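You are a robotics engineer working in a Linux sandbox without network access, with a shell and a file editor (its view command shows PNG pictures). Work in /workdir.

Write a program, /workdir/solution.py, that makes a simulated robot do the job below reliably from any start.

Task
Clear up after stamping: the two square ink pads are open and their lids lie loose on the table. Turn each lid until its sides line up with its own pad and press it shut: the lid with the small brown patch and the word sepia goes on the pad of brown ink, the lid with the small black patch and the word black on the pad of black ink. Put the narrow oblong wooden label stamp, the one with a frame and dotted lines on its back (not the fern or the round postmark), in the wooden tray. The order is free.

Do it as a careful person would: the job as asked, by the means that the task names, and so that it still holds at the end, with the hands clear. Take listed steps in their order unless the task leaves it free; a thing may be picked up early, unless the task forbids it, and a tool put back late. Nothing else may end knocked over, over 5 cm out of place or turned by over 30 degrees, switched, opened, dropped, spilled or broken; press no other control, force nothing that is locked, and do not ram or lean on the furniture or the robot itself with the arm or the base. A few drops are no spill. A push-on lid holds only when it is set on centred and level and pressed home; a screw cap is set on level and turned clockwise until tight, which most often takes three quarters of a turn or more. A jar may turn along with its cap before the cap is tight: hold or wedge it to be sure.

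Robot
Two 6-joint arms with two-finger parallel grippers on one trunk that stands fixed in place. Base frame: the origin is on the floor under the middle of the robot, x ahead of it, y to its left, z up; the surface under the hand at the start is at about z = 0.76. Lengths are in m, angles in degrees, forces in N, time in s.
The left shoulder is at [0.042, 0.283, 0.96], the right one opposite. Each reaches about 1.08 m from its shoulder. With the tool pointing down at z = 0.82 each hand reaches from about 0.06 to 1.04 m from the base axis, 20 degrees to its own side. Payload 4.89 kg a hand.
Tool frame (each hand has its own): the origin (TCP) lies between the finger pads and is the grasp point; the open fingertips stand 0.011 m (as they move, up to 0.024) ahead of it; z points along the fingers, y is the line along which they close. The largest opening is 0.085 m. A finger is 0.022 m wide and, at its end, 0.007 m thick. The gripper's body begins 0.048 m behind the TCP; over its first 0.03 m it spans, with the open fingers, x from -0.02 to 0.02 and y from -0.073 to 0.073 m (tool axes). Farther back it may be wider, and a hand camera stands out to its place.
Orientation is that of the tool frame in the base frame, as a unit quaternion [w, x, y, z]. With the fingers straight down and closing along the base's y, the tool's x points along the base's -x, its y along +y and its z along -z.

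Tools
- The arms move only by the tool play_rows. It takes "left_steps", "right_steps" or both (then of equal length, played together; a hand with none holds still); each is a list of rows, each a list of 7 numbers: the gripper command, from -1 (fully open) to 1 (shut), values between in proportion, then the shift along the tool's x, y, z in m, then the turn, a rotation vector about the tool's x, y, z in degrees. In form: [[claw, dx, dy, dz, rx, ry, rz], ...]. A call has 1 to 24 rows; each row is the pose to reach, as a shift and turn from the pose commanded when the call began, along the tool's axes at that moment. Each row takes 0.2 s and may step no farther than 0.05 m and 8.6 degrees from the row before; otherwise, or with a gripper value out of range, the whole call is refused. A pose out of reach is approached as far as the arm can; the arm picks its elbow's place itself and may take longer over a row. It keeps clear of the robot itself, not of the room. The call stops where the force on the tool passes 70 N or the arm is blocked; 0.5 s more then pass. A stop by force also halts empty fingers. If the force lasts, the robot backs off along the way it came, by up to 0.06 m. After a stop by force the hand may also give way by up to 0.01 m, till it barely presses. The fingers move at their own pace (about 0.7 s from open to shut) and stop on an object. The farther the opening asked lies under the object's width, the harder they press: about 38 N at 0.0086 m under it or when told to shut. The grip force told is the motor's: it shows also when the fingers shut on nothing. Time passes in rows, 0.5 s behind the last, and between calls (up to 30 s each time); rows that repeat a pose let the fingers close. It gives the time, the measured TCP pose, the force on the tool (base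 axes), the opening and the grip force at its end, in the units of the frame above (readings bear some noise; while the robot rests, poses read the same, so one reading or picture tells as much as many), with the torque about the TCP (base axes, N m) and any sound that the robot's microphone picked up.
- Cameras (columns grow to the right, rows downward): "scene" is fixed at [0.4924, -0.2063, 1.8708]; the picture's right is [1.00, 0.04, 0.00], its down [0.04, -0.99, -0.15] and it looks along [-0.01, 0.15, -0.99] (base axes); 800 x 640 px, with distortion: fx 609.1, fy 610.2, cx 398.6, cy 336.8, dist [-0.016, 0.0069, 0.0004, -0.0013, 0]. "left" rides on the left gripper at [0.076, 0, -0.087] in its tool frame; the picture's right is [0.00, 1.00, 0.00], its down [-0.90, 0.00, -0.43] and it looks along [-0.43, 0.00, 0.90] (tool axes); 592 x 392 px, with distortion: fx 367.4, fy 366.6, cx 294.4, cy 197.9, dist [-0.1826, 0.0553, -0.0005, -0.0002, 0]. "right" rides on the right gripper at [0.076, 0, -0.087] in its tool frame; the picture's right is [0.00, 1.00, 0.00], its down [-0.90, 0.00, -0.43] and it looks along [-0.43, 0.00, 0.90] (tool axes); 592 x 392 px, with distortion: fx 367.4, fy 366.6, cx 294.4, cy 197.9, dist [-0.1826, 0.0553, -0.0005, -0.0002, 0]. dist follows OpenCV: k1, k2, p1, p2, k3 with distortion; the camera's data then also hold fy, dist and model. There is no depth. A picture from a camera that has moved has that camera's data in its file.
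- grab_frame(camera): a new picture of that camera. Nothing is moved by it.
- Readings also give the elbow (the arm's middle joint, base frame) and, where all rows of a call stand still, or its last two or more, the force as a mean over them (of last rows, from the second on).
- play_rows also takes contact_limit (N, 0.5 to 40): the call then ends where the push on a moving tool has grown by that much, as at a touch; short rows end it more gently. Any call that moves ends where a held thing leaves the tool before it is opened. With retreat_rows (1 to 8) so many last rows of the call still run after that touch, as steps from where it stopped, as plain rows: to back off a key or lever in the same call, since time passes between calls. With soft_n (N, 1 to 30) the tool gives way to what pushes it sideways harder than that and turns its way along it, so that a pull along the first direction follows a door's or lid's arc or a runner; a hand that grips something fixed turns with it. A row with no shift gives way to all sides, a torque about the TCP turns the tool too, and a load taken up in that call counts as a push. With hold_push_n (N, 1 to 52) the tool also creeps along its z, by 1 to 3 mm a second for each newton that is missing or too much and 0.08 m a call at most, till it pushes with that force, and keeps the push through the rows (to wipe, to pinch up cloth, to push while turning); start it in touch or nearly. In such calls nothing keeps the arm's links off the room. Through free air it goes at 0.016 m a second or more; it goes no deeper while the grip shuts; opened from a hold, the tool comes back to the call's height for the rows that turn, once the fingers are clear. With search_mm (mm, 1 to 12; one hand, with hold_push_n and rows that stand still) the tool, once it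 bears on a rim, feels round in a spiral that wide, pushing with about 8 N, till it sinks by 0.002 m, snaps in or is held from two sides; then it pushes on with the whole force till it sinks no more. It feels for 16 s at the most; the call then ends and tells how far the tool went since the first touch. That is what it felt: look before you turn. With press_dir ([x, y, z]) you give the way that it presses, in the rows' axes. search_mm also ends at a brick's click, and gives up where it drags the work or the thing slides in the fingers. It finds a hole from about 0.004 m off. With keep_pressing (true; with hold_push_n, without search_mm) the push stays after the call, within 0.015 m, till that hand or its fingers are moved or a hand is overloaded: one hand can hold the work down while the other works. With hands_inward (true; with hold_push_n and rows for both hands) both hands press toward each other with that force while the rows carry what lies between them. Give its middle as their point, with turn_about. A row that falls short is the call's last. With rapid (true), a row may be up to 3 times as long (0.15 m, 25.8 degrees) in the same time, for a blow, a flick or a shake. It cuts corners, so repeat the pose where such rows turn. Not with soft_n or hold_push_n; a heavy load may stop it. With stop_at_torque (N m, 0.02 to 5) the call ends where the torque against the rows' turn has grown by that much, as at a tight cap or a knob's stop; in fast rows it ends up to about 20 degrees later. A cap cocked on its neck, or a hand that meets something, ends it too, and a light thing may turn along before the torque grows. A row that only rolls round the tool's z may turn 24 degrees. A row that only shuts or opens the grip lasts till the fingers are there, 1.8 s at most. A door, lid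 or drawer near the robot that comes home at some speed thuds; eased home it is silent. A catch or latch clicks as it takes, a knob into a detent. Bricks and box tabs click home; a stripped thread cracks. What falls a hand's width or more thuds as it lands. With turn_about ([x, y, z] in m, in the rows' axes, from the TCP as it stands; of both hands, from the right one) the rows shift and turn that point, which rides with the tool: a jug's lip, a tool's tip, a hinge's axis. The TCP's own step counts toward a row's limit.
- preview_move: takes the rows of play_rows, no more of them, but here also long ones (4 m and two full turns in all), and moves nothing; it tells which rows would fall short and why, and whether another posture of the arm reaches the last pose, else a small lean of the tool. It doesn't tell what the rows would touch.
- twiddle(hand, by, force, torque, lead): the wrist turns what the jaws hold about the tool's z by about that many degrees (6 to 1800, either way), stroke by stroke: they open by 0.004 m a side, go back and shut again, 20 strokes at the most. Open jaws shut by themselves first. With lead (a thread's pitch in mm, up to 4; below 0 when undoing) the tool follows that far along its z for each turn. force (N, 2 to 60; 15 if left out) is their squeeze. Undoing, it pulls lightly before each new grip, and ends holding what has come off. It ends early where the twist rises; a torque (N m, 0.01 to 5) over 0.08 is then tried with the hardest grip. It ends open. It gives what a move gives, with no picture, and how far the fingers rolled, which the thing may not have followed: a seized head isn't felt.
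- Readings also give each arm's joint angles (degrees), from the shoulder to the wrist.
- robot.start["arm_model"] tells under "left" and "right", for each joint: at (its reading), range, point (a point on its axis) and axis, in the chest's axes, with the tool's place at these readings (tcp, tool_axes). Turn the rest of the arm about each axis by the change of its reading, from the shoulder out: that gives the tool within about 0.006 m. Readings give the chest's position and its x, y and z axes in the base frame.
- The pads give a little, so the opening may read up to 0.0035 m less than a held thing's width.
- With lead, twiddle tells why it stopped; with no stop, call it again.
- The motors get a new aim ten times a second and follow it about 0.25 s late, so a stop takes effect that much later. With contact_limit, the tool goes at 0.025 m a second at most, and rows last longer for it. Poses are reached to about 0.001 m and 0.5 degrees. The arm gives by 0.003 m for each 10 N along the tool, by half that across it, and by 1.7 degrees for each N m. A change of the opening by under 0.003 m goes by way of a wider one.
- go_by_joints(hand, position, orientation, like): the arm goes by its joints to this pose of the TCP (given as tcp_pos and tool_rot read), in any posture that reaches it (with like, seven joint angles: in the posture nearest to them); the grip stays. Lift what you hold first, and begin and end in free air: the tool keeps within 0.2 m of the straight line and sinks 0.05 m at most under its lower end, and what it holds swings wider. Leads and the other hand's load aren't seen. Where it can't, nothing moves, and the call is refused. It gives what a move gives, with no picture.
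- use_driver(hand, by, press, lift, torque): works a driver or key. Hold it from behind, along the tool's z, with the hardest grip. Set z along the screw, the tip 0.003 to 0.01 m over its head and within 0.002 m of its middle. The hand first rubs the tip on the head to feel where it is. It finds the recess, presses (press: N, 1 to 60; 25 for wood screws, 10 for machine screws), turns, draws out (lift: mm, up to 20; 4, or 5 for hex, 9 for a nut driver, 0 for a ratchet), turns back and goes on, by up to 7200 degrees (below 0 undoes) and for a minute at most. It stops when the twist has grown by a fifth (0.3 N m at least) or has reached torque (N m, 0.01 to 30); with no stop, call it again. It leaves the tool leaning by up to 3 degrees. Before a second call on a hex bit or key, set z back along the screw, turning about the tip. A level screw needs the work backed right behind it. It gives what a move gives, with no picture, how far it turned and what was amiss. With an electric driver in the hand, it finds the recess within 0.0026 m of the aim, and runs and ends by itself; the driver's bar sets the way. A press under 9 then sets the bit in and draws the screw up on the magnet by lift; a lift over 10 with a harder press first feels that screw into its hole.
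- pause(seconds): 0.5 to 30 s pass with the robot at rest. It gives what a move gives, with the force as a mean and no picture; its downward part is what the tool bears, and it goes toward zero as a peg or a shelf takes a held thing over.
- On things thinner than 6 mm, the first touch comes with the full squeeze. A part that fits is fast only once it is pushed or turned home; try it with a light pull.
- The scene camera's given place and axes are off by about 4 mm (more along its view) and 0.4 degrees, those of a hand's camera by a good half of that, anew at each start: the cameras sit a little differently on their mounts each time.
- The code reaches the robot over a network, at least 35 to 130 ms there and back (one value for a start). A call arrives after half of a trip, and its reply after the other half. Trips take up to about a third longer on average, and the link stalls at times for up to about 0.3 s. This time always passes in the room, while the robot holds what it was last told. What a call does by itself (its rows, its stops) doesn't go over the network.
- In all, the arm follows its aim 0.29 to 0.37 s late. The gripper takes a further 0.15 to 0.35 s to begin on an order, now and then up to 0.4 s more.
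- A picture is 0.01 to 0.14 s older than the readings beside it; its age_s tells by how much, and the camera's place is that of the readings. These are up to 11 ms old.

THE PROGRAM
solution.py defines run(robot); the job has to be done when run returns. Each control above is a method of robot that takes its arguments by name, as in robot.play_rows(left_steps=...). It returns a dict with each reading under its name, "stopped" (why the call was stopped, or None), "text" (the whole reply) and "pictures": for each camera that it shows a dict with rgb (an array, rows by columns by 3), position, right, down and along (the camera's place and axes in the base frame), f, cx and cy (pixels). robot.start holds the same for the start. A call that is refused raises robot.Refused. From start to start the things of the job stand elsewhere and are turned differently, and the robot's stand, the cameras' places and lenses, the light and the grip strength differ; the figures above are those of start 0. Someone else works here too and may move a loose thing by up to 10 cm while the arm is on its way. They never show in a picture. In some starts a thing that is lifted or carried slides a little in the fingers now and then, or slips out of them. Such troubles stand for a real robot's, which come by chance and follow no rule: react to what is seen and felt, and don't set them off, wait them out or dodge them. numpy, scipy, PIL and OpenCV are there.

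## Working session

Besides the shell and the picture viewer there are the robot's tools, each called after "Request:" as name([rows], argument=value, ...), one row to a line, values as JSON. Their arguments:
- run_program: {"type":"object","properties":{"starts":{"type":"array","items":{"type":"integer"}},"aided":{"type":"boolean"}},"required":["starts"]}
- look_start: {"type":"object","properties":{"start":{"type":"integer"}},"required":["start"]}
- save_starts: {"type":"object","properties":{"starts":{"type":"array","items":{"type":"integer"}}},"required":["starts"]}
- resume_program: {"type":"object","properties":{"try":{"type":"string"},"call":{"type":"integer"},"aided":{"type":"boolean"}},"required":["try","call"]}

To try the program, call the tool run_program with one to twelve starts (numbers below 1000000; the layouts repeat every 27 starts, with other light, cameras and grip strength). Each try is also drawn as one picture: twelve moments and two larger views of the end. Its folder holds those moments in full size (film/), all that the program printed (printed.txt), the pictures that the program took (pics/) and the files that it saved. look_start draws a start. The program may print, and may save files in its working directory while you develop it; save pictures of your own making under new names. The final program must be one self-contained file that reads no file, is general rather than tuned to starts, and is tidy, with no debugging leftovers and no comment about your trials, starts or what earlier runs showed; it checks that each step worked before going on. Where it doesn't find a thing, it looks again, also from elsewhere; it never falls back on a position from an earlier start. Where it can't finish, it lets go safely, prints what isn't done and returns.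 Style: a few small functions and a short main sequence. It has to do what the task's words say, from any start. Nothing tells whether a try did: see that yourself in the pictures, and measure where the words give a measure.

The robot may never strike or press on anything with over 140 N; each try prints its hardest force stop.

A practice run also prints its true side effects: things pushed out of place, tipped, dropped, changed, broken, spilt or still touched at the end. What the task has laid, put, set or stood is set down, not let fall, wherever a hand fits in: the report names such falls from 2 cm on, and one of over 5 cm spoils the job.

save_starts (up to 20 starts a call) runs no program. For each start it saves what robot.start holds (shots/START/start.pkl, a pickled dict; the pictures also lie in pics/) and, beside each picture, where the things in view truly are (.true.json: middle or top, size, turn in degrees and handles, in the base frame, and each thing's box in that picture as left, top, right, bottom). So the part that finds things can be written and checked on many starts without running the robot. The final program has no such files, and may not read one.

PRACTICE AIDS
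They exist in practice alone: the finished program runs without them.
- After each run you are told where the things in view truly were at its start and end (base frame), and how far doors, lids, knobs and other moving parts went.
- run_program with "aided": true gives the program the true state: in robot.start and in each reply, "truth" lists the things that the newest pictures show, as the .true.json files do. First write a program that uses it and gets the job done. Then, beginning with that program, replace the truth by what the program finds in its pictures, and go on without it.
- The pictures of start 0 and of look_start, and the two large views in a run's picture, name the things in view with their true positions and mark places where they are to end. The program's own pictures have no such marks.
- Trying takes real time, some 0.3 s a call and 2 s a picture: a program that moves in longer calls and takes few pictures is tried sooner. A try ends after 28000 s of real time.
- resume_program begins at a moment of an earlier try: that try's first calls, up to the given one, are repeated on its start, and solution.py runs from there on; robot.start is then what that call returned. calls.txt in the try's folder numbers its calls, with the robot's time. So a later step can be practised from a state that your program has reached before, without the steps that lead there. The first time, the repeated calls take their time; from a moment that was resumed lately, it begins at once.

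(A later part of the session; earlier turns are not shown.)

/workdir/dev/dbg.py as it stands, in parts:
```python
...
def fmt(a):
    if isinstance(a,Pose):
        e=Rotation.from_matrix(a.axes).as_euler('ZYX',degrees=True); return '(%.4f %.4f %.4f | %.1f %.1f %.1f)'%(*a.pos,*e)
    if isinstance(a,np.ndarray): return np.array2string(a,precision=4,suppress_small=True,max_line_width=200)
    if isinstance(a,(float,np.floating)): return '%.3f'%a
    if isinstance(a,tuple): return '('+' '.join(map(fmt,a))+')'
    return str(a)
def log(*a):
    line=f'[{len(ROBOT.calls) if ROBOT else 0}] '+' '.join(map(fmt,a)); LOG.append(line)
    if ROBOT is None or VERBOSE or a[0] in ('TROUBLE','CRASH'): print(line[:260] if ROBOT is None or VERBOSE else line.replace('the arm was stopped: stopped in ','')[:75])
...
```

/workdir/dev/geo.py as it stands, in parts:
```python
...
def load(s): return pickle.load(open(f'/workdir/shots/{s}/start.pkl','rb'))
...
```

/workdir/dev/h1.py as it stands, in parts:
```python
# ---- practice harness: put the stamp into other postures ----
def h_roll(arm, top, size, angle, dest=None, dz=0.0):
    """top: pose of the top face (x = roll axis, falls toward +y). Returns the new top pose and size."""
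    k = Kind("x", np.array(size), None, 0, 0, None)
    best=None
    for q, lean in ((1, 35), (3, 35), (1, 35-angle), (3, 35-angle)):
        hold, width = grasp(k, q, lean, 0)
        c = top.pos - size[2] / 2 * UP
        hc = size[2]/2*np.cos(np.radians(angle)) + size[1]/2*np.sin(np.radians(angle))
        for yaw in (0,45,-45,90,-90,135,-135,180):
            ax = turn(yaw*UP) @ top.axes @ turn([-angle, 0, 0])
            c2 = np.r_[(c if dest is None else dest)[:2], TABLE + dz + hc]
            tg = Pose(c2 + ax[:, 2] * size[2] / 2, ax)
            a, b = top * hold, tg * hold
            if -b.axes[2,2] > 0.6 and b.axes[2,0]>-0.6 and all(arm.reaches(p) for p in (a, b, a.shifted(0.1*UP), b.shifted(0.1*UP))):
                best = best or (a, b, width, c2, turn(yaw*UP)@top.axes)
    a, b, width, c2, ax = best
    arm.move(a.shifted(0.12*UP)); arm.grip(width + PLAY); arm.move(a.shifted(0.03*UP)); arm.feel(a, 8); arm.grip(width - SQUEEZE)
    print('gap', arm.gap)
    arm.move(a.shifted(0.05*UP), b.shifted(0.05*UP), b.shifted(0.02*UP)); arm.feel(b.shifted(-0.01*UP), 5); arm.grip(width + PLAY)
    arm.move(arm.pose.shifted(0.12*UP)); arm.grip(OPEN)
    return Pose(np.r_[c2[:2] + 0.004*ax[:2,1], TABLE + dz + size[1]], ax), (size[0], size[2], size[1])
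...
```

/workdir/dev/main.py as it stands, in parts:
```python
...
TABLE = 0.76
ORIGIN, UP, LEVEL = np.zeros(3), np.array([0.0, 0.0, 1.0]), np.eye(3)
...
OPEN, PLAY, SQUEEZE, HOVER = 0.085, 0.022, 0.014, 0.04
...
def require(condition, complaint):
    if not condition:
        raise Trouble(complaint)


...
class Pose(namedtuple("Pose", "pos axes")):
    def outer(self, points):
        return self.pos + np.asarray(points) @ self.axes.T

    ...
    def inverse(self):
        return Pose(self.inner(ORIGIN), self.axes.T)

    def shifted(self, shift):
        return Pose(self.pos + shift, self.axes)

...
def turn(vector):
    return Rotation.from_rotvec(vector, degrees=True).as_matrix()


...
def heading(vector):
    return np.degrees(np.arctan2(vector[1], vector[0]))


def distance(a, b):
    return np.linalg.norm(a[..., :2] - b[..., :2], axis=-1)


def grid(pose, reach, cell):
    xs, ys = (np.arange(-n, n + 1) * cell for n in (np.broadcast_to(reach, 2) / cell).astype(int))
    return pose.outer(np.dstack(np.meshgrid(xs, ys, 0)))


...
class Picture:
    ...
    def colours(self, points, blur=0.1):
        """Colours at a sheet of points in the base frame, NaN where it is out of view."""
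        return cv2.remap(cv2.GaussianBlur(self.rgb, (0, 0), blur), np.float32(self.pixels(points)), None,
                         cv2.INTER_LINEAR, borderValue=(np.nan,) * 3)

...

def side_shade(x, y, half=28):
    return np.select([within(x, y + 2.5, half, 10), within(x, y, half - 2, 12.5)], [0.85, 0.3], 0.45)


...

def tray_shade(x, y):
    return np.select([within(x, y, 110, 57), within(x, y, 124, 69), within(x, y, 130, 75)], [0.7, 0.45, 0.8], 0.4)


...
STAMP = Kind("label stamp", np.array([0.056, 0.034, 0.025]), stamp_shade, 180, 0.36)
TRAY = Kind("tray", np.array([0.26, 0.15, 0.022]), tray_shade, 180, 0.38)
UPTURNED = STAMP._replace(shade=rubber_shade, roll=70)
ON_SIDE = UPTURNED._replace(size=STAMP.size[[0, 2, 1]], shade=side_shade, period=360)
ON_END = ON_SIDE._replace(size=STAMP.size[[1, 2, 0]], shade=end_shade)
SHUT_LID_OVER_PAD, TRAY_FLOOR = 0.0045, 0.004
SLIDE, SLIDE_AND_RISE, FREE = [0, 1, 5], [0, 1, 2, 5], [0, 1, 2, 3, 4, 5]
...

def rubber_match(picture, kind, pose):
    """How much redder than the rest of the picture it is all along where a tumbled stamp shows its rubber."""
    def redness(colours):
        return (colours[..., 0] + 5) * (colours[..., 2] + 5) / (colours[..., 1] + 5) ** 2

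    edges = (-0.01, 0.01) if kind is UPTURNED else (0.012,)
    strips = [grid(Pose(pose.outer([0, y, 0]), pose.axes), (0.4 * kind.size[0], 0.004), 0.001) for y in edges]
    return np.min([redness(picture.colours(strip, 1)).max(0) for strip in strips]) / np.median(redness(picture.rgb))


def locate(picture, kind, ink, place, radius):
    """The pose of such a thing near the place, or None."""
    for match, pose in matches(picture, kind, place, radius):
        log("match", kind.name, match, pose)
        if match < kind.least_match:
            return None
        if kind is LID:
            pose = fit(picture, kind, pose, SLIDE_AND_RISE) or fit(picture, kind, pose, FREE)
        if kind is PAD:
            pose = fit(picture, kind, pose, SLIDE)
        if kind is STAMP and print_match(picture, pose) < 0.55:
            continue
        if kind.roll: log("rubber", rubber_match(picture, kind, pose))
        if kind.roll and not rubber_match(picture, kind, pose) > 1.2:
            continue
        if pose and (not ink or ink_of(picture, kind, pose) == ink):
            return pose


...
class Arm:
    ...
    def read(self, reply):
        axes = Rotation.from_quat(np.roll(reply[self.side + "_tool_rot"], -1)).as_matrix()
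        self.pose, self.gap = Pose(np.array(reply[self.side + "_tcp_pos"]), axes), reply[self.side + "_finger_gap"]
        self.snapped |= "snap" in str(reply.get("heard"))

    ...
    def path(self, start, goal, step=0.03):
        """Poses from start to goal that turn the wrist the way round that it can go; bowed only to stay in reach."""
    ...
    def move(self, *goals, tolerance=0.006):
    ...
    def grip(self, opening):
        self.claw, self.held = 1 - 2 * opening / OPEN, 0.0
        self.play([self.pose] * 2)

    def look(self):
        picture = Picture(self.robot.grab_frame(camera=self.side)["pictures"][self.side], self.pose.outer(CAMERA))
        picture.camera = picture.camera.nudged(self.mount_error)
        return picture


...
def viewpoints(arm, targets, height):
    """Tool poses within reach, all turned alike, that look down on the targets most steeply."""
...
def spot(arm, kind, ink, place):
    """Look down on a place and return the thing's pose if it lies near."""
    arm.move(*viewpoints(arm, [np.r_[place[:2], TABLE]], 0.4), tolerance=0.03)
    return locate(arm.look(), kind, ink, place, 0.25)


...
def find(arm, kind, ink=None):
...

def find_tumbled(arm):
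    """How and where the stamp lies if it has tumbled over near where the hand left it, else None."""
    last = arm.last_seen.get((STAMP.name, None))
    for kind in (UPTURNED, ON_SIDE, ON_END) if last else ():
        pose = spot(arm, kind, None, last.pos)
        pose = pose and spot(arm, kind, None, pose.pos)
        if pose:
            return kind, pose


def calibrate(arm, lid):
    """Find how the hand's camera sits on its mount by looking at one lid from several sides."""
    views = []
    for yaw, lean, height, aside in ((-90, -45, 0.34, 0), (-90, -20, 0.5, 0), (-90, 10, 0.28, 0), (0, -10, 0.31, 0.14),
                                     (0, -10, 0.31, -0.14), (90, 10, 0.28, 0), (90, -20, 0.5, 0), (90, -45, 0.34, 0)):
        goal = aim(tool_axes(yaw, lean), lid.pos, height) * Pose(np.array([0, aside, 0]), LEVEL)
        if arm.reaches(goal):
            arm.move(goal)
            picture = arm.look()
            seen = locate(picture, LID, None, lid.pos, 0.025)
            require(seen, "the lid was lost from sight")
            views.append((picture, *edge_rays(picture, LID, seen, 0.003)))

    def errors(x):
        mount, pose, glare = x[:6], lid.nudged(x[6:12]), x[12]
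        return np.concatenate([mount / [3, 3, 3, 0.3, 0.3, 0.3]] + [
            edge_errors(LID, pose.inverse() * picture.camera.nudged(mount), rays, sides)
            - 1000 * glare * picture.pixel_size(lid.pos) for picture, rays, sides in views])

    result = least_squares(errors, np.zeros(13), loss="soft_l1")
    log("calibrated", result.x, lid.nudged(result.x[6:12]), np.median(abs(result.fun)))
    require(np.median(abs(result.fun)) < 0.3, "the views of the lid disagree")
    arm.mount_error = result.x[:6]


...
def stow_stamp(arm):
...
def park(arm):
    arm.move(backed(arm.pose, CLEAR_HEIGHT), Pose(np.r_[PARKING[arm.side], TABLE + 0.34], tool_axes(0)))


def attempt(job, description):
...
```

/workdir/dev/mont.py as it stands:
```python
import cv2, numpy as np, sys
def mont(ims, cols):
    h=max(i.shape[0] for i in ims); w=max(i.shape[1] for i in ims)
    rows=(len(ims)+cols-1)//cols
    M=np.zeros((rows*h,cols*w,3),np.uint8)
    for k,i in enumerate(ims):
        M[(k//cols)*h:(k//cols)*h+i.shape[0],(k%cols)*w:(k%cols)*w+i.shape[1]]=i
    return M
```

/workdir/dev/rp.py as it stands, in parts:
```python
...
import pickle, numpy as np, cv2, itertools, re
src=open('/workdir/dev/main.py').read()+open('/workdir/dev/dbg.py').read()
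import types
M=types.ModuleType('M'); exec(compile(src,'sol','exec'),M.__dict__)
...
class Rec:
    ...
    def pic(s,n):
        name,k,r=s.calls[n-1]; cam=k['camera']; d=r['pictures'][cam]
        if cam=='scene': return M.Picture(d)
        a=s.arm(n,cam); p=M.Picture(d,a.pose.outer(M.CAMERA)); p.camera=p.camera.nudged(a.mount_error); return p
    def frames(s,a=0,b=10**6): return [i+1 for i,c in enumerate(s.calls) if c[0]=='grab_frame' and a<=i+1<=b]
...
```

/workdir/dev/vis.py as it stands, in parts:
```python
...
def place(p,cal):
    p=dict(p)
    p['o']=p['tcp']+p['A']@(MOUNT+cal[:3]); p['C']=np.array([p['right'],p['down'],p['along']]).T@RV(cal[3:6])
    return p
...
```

View /workdir/dev/m1.png

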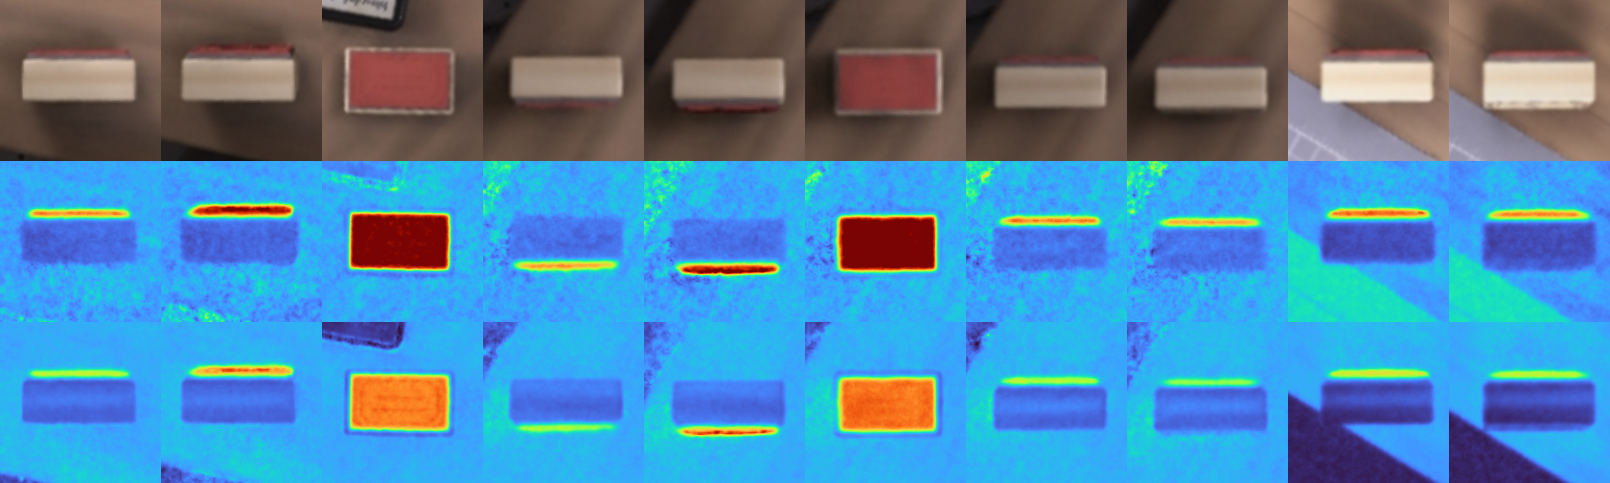

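```bash
cd /workdir/dev; python - <<'E'
s=open('/workdir/dev/main.py').read()
def rep(a,b):
    global s
    assert s.count(a)==1,a
    s=s.replace(a,b)
def cut(a,b,new=''):
    global s
    i=s.index(a); j=s.index(b,i); s=s[:i]+new+s[j:]
cut("def side_shade(","def tray_shade(")
cut("UPTURNED = STAMP","SHUT_LID_OVER_PAD",'''UPTURNED, ON_SIDE, ON_END = (STAMP._replace(size=STAMP.size[order], roll=70)
                             for order in ([0, 1, 2], [0, 2, 1], [1, 2, 0]))
''')
cut("def rubber_match(","def locate(",'''def rubber_patch(picture, place):
    """The pose, length and width of the patch of a stamp's red rubber nearest to the place, or None."""
    points = grid(Pose(np.r_[place[:2], TABLE + 0.03], LEVEL), 0.18, 0.001)
    red, green, blue = np.moveaxis(np.nan_to_num(picture.colours(points, 0.7)) + 5, 2, 0)
    count, labels = cv2.connectedComponents(np.uint8(red / green * np.minimum(1, blue / green) > 1.3))
    patches = []
    for spots in (points[labels == label] for label in range(1, count)):
        if len(spots) > 40:
            spreads, axes = np.linalg.eigh(np.cov(spots[:, :2].T))
            width, length = np.sqrt(12 * abs(spreads))
            log("patch", spots.mean(0), length, width, heading(axes[:, 1]))
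            if 0.024 < length < 0.064 and width < 0.7 * length:
                patches.append((Pose(spots.mean(0), turn(heading(axes[:, 1]) * UP)), length, width))
    return min(patches, key=lambda patch: distance(patch[0].pos, place), default=None)


''')
cut('        if kind.roll: log("rubber"','        if pose and (not ink')
cut("def find_tumbled(","def calibrate(",'''def find_tumbled(arm):
    """How and where the stamp lies if it has tumbled over near where the hand left it, else None."""
    last = arm.last_seen.get((STAMP.name, None))
    patch = last and not spot(arm, STAMP, None, last.pos) and rubber_patch(arm.look(), last.pos)
    if not patch:
        return None
    rubber, views = patch[0], []
    for pose in viewpoints(arm, rubber.outer([(0, -0.06, 0), (0, 0.06, 0)]), 0.36):
        arm.move(pose, tolerance=0.03)
        views.append(rubber_patch(arm.look(), rubber.pos))
    require(all(views), "the tumbled stamp was lost from sight")
    (first, length, width), (second, _, other_width) = views
    kind = UPTURNED if min(width, other_width) > 0.022 else ON_SIDE if length > 0.043 else ON_END
    axes = rubber.axes @ turn(180 * (width > other_width) * UP)  # y is the side from which more rubber shows
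    middle = (first.pos + second.pos) / 2 - (0 if kind is UPTURNED else 0.013) * axes[:, 1]
    log("tumbled", kind.size, Pose(middle, axes))
    return kind, Pose(np.r_[middle[:2], TABLE + 0.003 + kind.size[2]], axes)


''')
open('/workdir/dev/main.py','w').write(s)
E
python - <<'E'
import sys; sys.path.insert(0,'/workdir/dev')
from rp import *
M.log=lambda *a:None
for d,cam,at,yaw,tilt in pickle.load(open('/workdir/dev/tumbled.pkl','rb')):
    p=M.Picture(d); p.camera=M.Pose(*cam); r=M.rubber_patch(p,at+[0.05,0.03,0])
    print(yaw,tilt,M.fmt((M.Pose(at,M.turn(yaw*M.UP)).inverse()*r[0],*r[1:])) if r else None)
E
cat > h1run.py <<'E'
def truth(arm):
    arm.look(); T=ROBOT.calls[-1][2]['truth']; T=T['things'] if isinstance(T,dict) else T
    return [(x['centre'],x['yaw'],x['tilt']) for x in T if 'label' in x['name']]
def _run(robot):
    left, arm = Arm(robot, "left"), Arm(robot, "right")
    park(left)
    attempt(lambda: stow_stamp(arm), "first")
    tray = find(arm, TRAY); home = np.array([0.3, 0.0 if tray.pos[1] > -0.3 else -0.08, 0])
    for tag, dest, dz in (('side', tray.pos, 0.004), ('back', home, 0), ('end', tray.pos, 0.004), ('end', home, 0), ('back', tray.pos, 0.004)):
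        try:
            top = find(arm, STAMP).shifted(0.004*UP); size = tuple(STAMP.size)
            if tag == 'end':
                top, size = h_roll(arm, top*Pose(ORIGIN, turn(90*UP)), (0.034, 0.056, 0.025), 84, dest, dz, True)
            else:
                top, size = h_roll(arm, top, size, 72, dest, dz, True)
                if tag == 'back': top, size = h_roll(arm, top, size, 72, dest, dz)
        except Exception as e:
            print('harness', tag, repr(e)[:60]); arm.move(arm.pose.shifted(0.1*UP)); arm.grip(OPEN); continue
        arm.last_seen[STAMP.name, None] = top
        arm.move(*viewpoints(arm, [np.r_[top.pos[:2], TABLE]], 0.4)); t = truth(arm); print(len(ROBOT.calls), tag, t); log('view', tag, t)
        attempt(lambda: stow_stamp(arm), tag); print('   ->', truth(arm))
E
python - <<'E'
s=open('/workdir/dev/h1.py').read()
s=s.replace("dest=None, dz=0.0):","dest=None, dz=0.0, flip=False):").replace("    a, b, width, c2, ax = best\n","    if not best and flip: return h_roll(arm, top*Pose(ORIGIN, turn(180*UP)), size, angle, dest, dz)\n    a, b, width, c2, ax = best\n")
s=s.replace("arm.move(a.shifted(0.05*UP), b.shifted(0.05*UP),","arm.move(a.shifted(0.06*UP), b.shifted(0.06*UP),")
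open('/workdir/dev/h1.py','w').write(s)
E
cat main.py dbg.py h1.py h1run.py > ../solution.py
```

```text
78.0 90 ((-0.0006 -0.0140 0.0130 | 0.1 0.0 0.0) 0.048 0.004)
78.0 90 ((-0.0002 -0.0150 0.0130 | -0.6 0.0 0.0) 0.050 0.007)
133.0 180 ((-0.0017 -0.0005 0.0180 | 0.8 0.0 0.0) 0.051 0.029)
133.0 180 ((-0.0019 -0.0007 0.0180 | 0.9 0.0 0.0) 0.050 0.029)
133.0 180 ((-0.0011 -0.0004 0.0180 | 0.6 0.0 0.0) 0.051 0.029)
133.0 180 ((-0.0019 -0.0010 0.0180 | 0.9 0.0 0.0) 0.050 0.029)
-32.0 90 ((0.0010 0.0124 0.0130 | 179.4 0.0 0.0) 0.046 0.004)
-32.0 90 ((0.0018 0.0135 0.0130 | 179.9 0.0 0.0) 0.048 0.006)
-33.0 180 ((0.0008 0.0012 0.0180 | 179.7 0.0 0.0) 0.050 0.028)
-33.0 180 ((0.0014 0.0028 0.0180 | 179.7 0.0 0.0) 0.050 0.029)
-33.0 90 ((0.0020 -0.0104 0.0130 | -180.0 0.0 0.0) 0.048 0.004)
-33.0 90 ((0.0011 -0.0103 0.0130 | -180.0 0.0 0.0) 0.046 0.004)
-33.0 0 None
-33.0 0 None
-121 90 ((0.0046 -0.0141 0.0130 | 179.8 0.0 0.0) 0.047 0.005)
-121 90 ((0.0005 -0.0143 0.0130 | -176.9 0.0 0.0) 0.051 0.013)
-121 90 ((0.0045 -0.0143 0.0130 | 179.9 0.0 0.0) 0.045 0.004)
-121 90 ((0.0027 -0.0139 0.0130 | -179.4 0.0 0.0) 0.049 0.008)
-121 90 ((-0.1107 0.0078 0.0130 | -51.1 0.0 0.0) 0.025 0.017)
```

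```bash
cd /workdir/dev; sed -i 's/and width < 0.7 \* length:/and width < length - 0.013:/' main.py; cat main.py dbg.py h1.py h1run.py > ../solution.py
```

```text
(no output)
```

Request:
run_program(starts=[81,82,88], aided=true)

```text
start 81: the program ran to its end; ended at 576 s after 292 calls; force stops 0; side effects: label stamp tipped; picture: runs/018_start81/film.png
truly, at the start (base frame, m): label rubber stamp middle [0.332, -0.13, 0.772], turned 1.0 degrees; paper tray top [0.355, -0.319, 0.764], turned -142.0 degrees; ink pad middle [0.919, 0.118, 0.769], turned -92.0 degrees; ink pad middle [0.875, 0.013, 0.769], turned 98.0 degrees; dotted paper strip middle [0.669, 0.241, 0.763]; catalogue page middle [0.741, 0.249, 0.763]; ink pad lid middle [0.56, 0.1, 0.768], turned -55.0 degrees; glue stopper pin middle [0.787, 0.083, 0.771], turned -102.0 degrees; scoring stylus middle [0.676, 0.031, 0.767], turned -167.0 degrees; music paper slip middle [0.585, -0.19, 0.763]; heat tool power key middle [0.648, -0.38, 0.805], slid to -0.0 (shut 0.0, open 0.002); felt pen middle [0.602, -0.106, 0.77], turned 87.0 degrees; heat tool middle [0.656, -0.38, 0.782], turned 180.0 degrees; pen cap middle [0.666, -0.11, 0.768], turned 87.0 degrees; mechanical pencil middle [0.648, -0.095, 0.768], turned -5.0 degrees; kraft trade card middle [0.904, 0.217, 0.763]
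truly, at the end (base frame, m): label rubber stamp middle [0.353, -0.314, 0.781], turned -144.0 degrees; paper tray top [0.355, -0.319, 0.764], turned -142.0 degrees; ink pad middle [0.919, 0.118, 0.769], turned -92.0 degrees; ink pad middle [0.875, 0.013, 0.769], turned 98.0 degrees; floral pocket blank middle [0.6, 0.585, 0.762]; lever tag punch middle [0.595, 0.73, 0.788], turned -90.0 degrees; wooden tray middle [0.355, -0.319, 0.771], turned -142.0 degrees
truly, parts that move: heat tool power key slides from 0 (shut) to 2 (open) mm: -0 at the start, -0 to -0 on the way, -0 at the end
[29] TROUBLE the label stamp has been moved
gap 0.056
93 side [([0.353, -0.314, 0.781], -144.0, 90)]
[102] TROUBLE the tumbled stamp was lost from sight
[111] TROUBLE the tumbled stamp was lost from sight
[120] TROUBLE the tumbled stamp was lost from sight
[129] TROUBLE the tumbled stamp was lost from sight
[138] TROUBLE the tumbled stamp was lost from sight
[147] TROUBLE the tumbled stamp was lost from sight
[156] TROUBLE the tumbled stamp was lost from sight
[165] TROUBLE the tumbled stamp was lost from sight
[174] TROUBLE the tumbled stamp was lost from sight
[183] TROUBLE the tumbled stamp was lost from sight
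Not done: side (the tumbled stamp was lost from sight).
   -> [([0.353, -0.314, 0.781], -144.0, 90)]
harness back Trouble('the label stamp was not found')
harness end Trouble('the label stamp was not found')
harness end Trouble('the label stamp was not found')
harness back Trouble('the label stamp was not found')

start 82: the program ran to its end; ended at 928 s after 516 calls; force stops 0; side effects: label stamp tipped; picture: runs/018_start82/film.png
truly, at the start (base frame, m): label rubber stamp middle [0.387, -0.074, 0.772], turned -138.0 degrees; paper tray top [0.347, -0.371, 0.764], turned -25.0 degrees; ink pad middle [0.881, 0.093, 0.769], turned -83.0 degrees; ink pad middle [0.898, -0.011, 0.769], turned -85.0 degrees; dotted paper strip middle [0.669, 0.241, 0.763]; catalogue page middle [0.74, 0.249, 0.763]; heat tool power key middle [0.648, -0.38, 0.805], slid to -0.0 (shut 0.0, open 0.002); ink pad lid middle [0.56, 0.1, 0.768], turned -55.0 degrees; wooden tray middle [0.347, -0.371, 0.771], turned -25.0 degrees; music paper slip middle [0.585, -0.19, 0.763]; heat tool middle [0.656, -0.38, 0.782], turned 180.0 degrees; felt pen middle [0.602, -0.106, 0.77], turned 87.0 degrees; scoring stylus middle [0.676, 0.031, 0.767], turned -167.0 degrees; ink pad lid middle [0.4, 0.07, 0.766], turned -125.0 degrees; glue stopper pin middle [0.787, 0.083, 0.771], turned -102.0 degrees; mechanical pencil middle [0.649, -0.094, 0.768], turned -5.0 degrees
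truly, at the end (base frame, m): label rubber stamp middle [0.348, -0.372, 0.781], turned -113.0 degrees; paper tray top [0.347, -0.371, 0.764], turned -25.0 degrees; ink pad middle [0.881, 0.093, 0.769], turned -83.0 degrees; ink pad middle [0.898, -0.011, 0.769], turned -85.0 degrees; punch lever middle [0.569, 0.73, 0.834], turned to -0.0 degrees (shut 0.0, open 17.0); floral pocket blank middle [0.6, 0.585, 0.762]; lever tag punch middle [0.595, 0.73, 0.788], turned -90.0 degrees; wooden tray middle [0.347, -0.371, 0.771], turned -25.0 degrees
truly, parts that move: heat tool power key slides from 0 (shut) to 2 (open) mm: -0 at the start, -0 to -0 on the way, -0 at the end; punch lever turns from 0 (shut) to 17 (open) degrees: -0 at the start, -0 to -0 on the way, -0 at the end
gap 0.056
62 side [([0.35, -0.368, 0.781], -159.0, 90)]
[93] TROUBLE row 8 (right hand): the arm was blocked; the commanded pose is
[114] TROUBLE the label stamp has been moved
[135] TROUBLE the label stamp has been moved
[156] TROUBLE the label stamp has been moved
[177] TROUBLE the label stamp has been moved
   -> [([0.346, -0.37, 0.776], -114.0, 0)]
gap 0.0561
gap 0.0563
241 back [([0.304, -0.081, 0.772], -114.0, 180)]
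[281] TROUBLE row 8 (right hand): the arm was blocked; the commanded pose i
[298] TROUBLE there is no room for the hand at the label stamp or where it 
[315] TROUBLE there is no room for the hand at the label stamp or where it 
[332] TROUBLE there is no room for the hand at the label stamp or where it 
[349] TROUBLE there is no room for the hand at the label stamp or where it 
[366] TROUBLE there is no room for the hand at the label stamp or where it 
[383] TROUBLE there is no room for the hand at the label stamp or where it 
[400] TROUBLE there is no room for the hand at the label stamp or where it 
[417] TROUBLE there is no room for the hand at the label stamp or where it 
[434] TROUBLE there is no room for the hand at the label stamp or where it 
Not done: back (there is no room for the hand at the label stamp or where it goes).
   -> [([0.348, -0.372, 0.781], -113.0, 90)]
harness end Trouble('the label stamp was not found')
harness end Trouble('the label stamp was not found')
harness back Trouble('the label stamp was not found')

start 88: the program ran to its end; ended at 655 s after 372 calls; force stops 0; side effects: label stamp tipped; picture: runs/018_start88/film.png
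truly, at the start (base frame, m): label rubber stamp middle [0.341, 0.068, 0.772], turned 7.0 degrees; paper tray top [0.366, -0.296, 0.764], turned -105.0 degrees; ink pad middle [0.912, 0.188, 0.769], turned -173.0 degrees; ink pad middle [0.898, 0.088, 0.769], turned -85.0 degrees; ink pad lid middle [0.56, 0.2, 0.768], turned -55.0 degrees; music paper slip middle [0.585, -0.09, 0.763]; heat tool power key middle [0.648, -0.28, 0.805], slid to -0.0 (shut 0.0, open 0.002); dotted paper strip middle [0.669, 0.341, 0.763]; felt pen middle [0.602, -0.006, 0.77], turned 87.0 degrees; heat tool middle [0.656, -0.28, 0.782], turned 180.0 degrees; scoring stylus middle [0.676, 0.131, 0.767], turned -167.0 degrees; mechanical pencil middle [0.649, 0.005, 0.768], turned -5.0 degrees; pen cap middle [0.666, -0.01, 0.768], turned 87.0 degrees; catalogue page middle [0.741, 0.349, 0.763]; ink pad lid middle [0.4, 0.17, 0.766], turned -125.0 degrees; bone folder middle [0.614, 0.065, 0.765], turned -155.0 degrees
truly, at the end (base frame, m): label rubber stamp middle [0.367, -0.295, 0.792], turned -60.0 degrees; paper tray top [0.366, -0.296, 0.764], turned -105.0 degrees; ink pad middle [0.912, 0.188, 0.769], turned -173.0 degrees; ink pad middle [0.898, 0.088, 0.769], turned -85.0 degrees; ink pad lid middle [0.4, 0.17, 0.766], turned -125.0 degrees; floral pocket blank middle [0.6, 0.685, 0.762]; ink pad lid middle [0.56, 0.2, 0.768], turned -55.0 degrees
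truly, parts that move: heat tool power key slides from 0 (shut) to 2 (open) mm: -0 at the start, -0 to -0 on the way, -0 at the end
gap 0.0561
67 side [([0.373, -0.304, 0.781], -149.0, 90)]
   -> [([0.366, -0.289, 0.776], 165.0, 0)]
gap 0.0562
gap 0.0561
134 back [([0.301, 0.001, 0.772], 164.0, 180)]
[177] TROUBLE the stamp still lies on its side
   -> [([0.367, -0.291, 0.776], -15.0, 0)]
gap 0.0341
230 end [([0.367, -0.295, 0.792], -60.0, 90)]
[239] TROUBLE the tumbled stamp was lost from sight
[270] TROUBLE the label stamp was not found
[279] TROUBLE the tumbled stamp was lost from sight
[288] TROUBLE the tumbled stamp was lost from sight
[297] TROUBLE the tumbled stamp was lost from sight
[306] TROUBLE the tumbled stamp was lost from sight
[315] TROUBLE the tumbled stamp was lost from sight
[324] TROUBLE the tumbled stamp was lost from sight
[333] TROUBLE the tumbled stamp was lost from sight
[342] TROUBLE the tumbled stamp was lost from sight
Not done: end (the tumbled stamp was lost from sight).
   -> [([0.367, -0.295, 0.792], -60.0, 90)]
harness end Trouble('the arm could not get there')
[372] CRASH
(arm, kind, ink, place)
  File "solution.py", line 429, in spot
    arm.move(*viewpoints(arm, [np.r_[place[:2], TABLE]], 0.4), tolerance=0.03)
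    ~~~~~~~~^^^^^^^^^^^^^^^^^^^^^^^^^^^^^^^^^^^^^^^^^^^^^^^^^^^^^^^^^^^^^^^^^^
  File "solution.py", line 388, in move
    raise Trouble("the arm could not get there")
<run_path>.Trouble: the arm could not get there

During handling of the above exception, another exception occurred:

Traceback (most recent call last):
  File "solution.py", line 819, in run
    try: _run(ROBOT)
         ~~~~^^^^^^^
  File "solution.py", line 870, in _run
    print('harness', tag, repr(e)[:60]); arm.move(arm.pose.shifted(0.1*UP)); arm.grip(OPEN); continue
                                         ~~~~~~~~^^^^^^^^^^^^^^^^^^^^^^^^^^
  File "solution.py", line 388, in move
    raise Trouble("the arm could not get there")
<run_path>.Trouble: the arm could not get there
```

```bash
cd /workdir/dev; sh_() { grep -v -E "ink |miss inf|match" ../runs/$1/log.txt | awk -F'[][]' -v a=$2 -v b=$3 '$2>=a && $2<=b' | cut -c1-190 | uniq; echo; }; sh_ 018_start81 93 102; sh_ 018_start82 62 136; sh_ 018_start82 241 298; sh_ 018_start88 230 239; sh_ 018_start88 345 375 | awk 'NR%4==1'; python - <<'E'
from rp import *
R=Rec('018_start82')
for i,(nm,k,r) in enumerate(R.calls):
    if 'blocked' in str(r.get('stopped')): print(i+1,r['text'][r['text'].index('right_tcp_pos'):][:520]); print(k['right_steps'][7])
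R=Rec('018_start88'); print(re.findall('right hand out.*',R.calls[-1][2]['text']),re.findall('right hand out.*',R.calls[-7][2]['text']))
E
```

```text
[93] view side [([0.353, -0.314, 0.781], -144.0, 90)]
[98] patch [ 0.36   -0.3215  0.79  ] 0.044 0.002 -144.187
[102] patch [ 0.3603 -0.3225  0.79  ] 0.048 0.007 -144.083
[102] TROUBLE the tumbled stamp was lost from sight

[62] view side [([0.35, -0.368, 0.781], -159.0, 90)]
[67] patch [ 0.3526 -0.3795  0.79  ] 0.047 0.003 -159.251
[69] patch [ 0.3537 -0.38    0.79  ] 0.043 0.003 -159.327
[71] patch [ 0.3536 -0.3805  0.79  ] 0.047 0.006 -159.486
[71] tumbled [0.056 0.025 0.034] (0.3491 -0.3681 0.7900 | -159.3 0.0 0.0)
[79] plan 12 (10 0.200 0.037 0.029)
[85] gripped 0.056 [ 0.0001  0.0002 -0.001 ]
[85] carry 0.855 2
[90] reply stopped in row 12 (right hand): the force on the tool changed by as mu None
[90] set down [0.0004 0.0003 0.0008]
[93] reply stopped in row 8 (right hand): the arm was blocked; the commanded pose None
[93] TROUBLE the arm was stopped: stopped in row 8 (right hand): the arm was blocked; the commanded pose is now the measured one
[107] plan 42 (-5 0 0.030 0.033)
[111] confirm 0.430 (0.3502 -0.3739 0.7880 | 66.0 0.0 0.0)
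[111] abandon the label stamp has been moved
[114] TROUBLE the label stamp has been moved
[128] plan 42 (-5 0 0.028 0.034)
[132] confirm 0.429 (0.3506 -0.3740 0.7880 | 66.0 0.0 0.0)
[132] abandon the label stamp has been moved
[135] TROUBLE the label stamp has been moved

[241] view back [([0.304, -0.081, 0.772], -114.0, 180)]
[246] patch [ 0.3033 -0.0803  0.79  ] 0.050 0.029 65.461
[248] patch [ 0.3043 -0.0812  0.79  ] 0.050 0.029 65.291
[248] patch [ 0.1955 -0.0332  0.79  ] 0.008 0.006 158.880
[250] patch [ 0.3024 -0.0803  0.79  ] 0.050 0.029 65.613
[250] tumbled [0.056 0.034 0.025] (0.3034 -0.0807 0.7900 | -114.5 0.0 0.0)
[266] plan 20 (10 0.200 0.092 0.036)
[273] gripped 0.056 [-0.0012  0.0008  0.0011]
[273] carry 0.855 2
[278] reply stopped in row 12 (right hand): the force on the tool changed by as mu None
[278] set down [-0.0019 -0.0006  0.0033]
[281] reply stopped in row 8 (right hand): the arm was blocked; the commanded pose None
[281] TROUBLE the arm was stopped: stopped in row 8 (right hand): the arm was blocked; the commanded pose is now the measured one
[286] patch [ 0.3588 -0.3779  0.79  ] 0.047 0.003 67.343
[288] patch [ 0.3599 -0.3776  0.79  ] 0.048 0.006 66.730
[290] patch [ 0.3591 -0.3782  0.79  ] 0.044 0.003 67.338
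[290] tumbled [0.056 0.025 0.034] (0.3475 -0.3729 0.7900 | -112.7 0.0 0.0)
[298] TROUBLE there is no room for the hand at the label stamp or where it goes

[230] view end [([0.367, -0.295, 0.792], -60.0, 90)]
[235] patch [ 0.3735 -0.304   0.79  ] 0.024 0.002 -149.733
[237] patch [ 0.3746 -0.307   0.79  ] 0.021 0.002 -149.724
[239] patch [ 0.3722 -0.301   0.79  ] 0.028 0.009 -150.014
[239] TROUBLE the tumbled stamp was lost from sight

[363] miss 0.083 (0.1763 0.1363 1.0520 | 30.0 -20.0 180.0) (0.2586 0.1450 1.0514 | 11.2 -20.4 180.0) (0.498 70.024 141.720)
[367] miss 0.082 (0.1763 0.1363 1.0520 | 30.0 -20.0 180.0) (0.2579 0.1452 1.0513 | 11.2 -20.4 180.0) (0.498 70.024 141.720)
[371] miss 0.100 (0.2579 0.1452 1.1513 | 11.2 -20.4 180.0) (0.2579 0.1452 1.0513 | 11.2 -20.4 180.0) (0.598 64.320 128.658)

93 right_tcp_pos: [0.4735, -0.4291, 0.9095]
right_tool_rot: [-0.491, 0.18, 0.846, 0.106]
right_ft_force: [0.5, -0.2, -0.5]
right_ft_torque: [0.02, 0.02, 0.01]
right_finger_gap: 0.0787
right_grasp_force: 0.0
right_joint angles: [-21.5, 30.7, 0.0, 91.6, 62.0, 87.7, 1.2]
right_elbow: [0.2646, -0.4917, 1.3261]
right joints allow a turn about the tool's z of: [170.0, -170.0]
the right wrist leant on something, up to 53 N
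chest position: [-0.0002, -0.0003, 0.9601]
chest axes: [[1.0, 0.0, 0.0002], [0.0, 1.0, 0.0002], [-0.000
[np.float64(-0.8352941176470587), -0.0005284020461336913, 0.0002211683916418794, -0.22472371991676876, 0.04091588878635305, 0.00873121161811091, -0.07050790825088404]
281 right_tcp_pos: [0.472, -0.427, 0.9221]
right_tool_rot: [-0.492, 0.18, 0.845, 0.106]
right_ft_force: [1.3, 0.0, 0.9]
right_ft_torque: [0.01, -0.01, -0.06]
right_finger_gap: 0.0787
right_grasp_force: 0.0
right_joint angles: [-21.4, 29.7, 0.0, 91.1, 60.4, 87.6, 1.3]
right_elbow: [0.2565, -0.4905, 1.3263]
right joints allow a turn about the tool's z of: [170.0, -170.0]
the right wrist leant on something, up to 47 N
chest position: [-0.0003, -0.0003, 0.9601]
chest axes: [[1.0, 0.0, 0.0004], [0.0, 1.0, 0.0002], [-0.0004,
[np.float64(-0.8352941176470587), 2.7446610571302266e-05, -0.0003363694821576779, -0.23865021031168232, 0.0067891776048948785, 0.12253737973091747, 0.026055140543317118]
['right hand out of reach, approached as far as the arm can: row 1 (row 1: the arm would meet the other arm; short by 0.024 m and 0.0 degrees)'] ['right hand out of reach, approached as far as the arm can: row 1 (row 1: the arm would meet the other arm; short by 0.025 m and 6.0 degrees)']
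```

```bash
cd /workdir/dev; python - <<'E'
from rp import *
import glob,os
M.log=lambda *a:None
rows=[];tab=[]
for d in sorted(glob.glob('/workdir/runs/01[235678]_*')):
    R=Rec(os.path.basename(d)); a=M.Arm(R,'right')
    for n,k,r in R.calls:
        if n!='grab_frame' and 'right_steps' in k:
            a.read(r); j=r['right_joint angles']
            if j[0]>58: rows.append((round(j[0]),round(a.pose.outer(M.WRIST)[2],2),round(float(M.distance(a.pose.outer(M.WRIST),a.base)),2),'X' if 'other arm' in r['text'] else '',os.path.basename(d)[2:]))
    p=R.pic([n for n in R.frames() if R.calls[n-1][1]['camera']=='right'][0]); c=cv2.GaussianBlur(p.rgb,(0,0),0.7)+5
    red=c[...,0]/c[...,1]*np.minimum(1,c[...,2]/c[...,1]); tab.append(np.percentile(red[c.mean(2)>50],[50,90,99]))
import collections
for key,v in sorted(collections.Counter((r[0]//2*2,round(r[1]*20)/20,r[3]) for r in rows).items()): print(key,v,end='; ')
tab=np.array(tab); print('\n',tab.min(0),np.median(tab,0),tab.max(0))
for name,ns,at in (('018_start81',(98,100,102),(0.353,-0.314)),('018_start88',(235,237,239,244),(0.367,-0.295))):
    R=Rec(name)
    for n in ns:
        p=R.pic(n); c=p.colours(M.grid(M.Pose(np.r_[at,0.79],M.LEVEL),0.04,0.001),0.7)+5; red=c[...,0]/c[...,1]*np.minimum(1,c[...,2]/c[...,1])
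        print(name,n,np.median(red).round(2),np.sort(red.ravel())[[-1,-40,-100,-200]])
E
```

```text
(58, 1.0, '') 5; (58, 1.05, '') 13; (58, 1.1, '') 5; (58, 1.25, '') 1; (58, 1.3, '') 9; (58, 1.35, '') 7; (60, 1.05, '') 22; (60, 1.3, '') 7; (60, 1.35, '') 3; (62, 1.0, '') 1; (62, 1.1, '') 1; (62, 1.25, '') 6; (62, 1.3, '') 2; (62, 1.35, '') 2; (62, 1.35, 'X') 4; (64, 1.25, '') 2; (64, 1.3, 'X') 15; (64, 1.35, '') 1; (64, 1.35, 'X') 2; (66, 1.0, '') 12; (66, 1.05, '') 4; (66, 1.1, '') 8; (68, 1.35, '') 1; (70, 1.3, '') 1; 
 [0.9578 1.0167 1.0508] [1.0354 1.0902 1.1361] [1.1431 1.1958 1.2904]
018_start81 98 0.94 [1.4188 1.3564 1.2838 1.1253]
018_start81 100 0.94 [1.3432 1.2929 1.2174 1.0773]
018_start81 102 0.95 [1.9279 1.8671 1.8152 1.6444]
018_start88 235 0.96 [1.4136 1.3348 1.1822 1.02  ]
018_start88 237 0.96 [1.4118 1.3093 1.153  1.0159]
018_start88 239 0.97 [1.9584 1.9089 1.8301 1.5088]
018_start88 244 0.96 [1.4519 1.3461 1.1859 1.0261]
```

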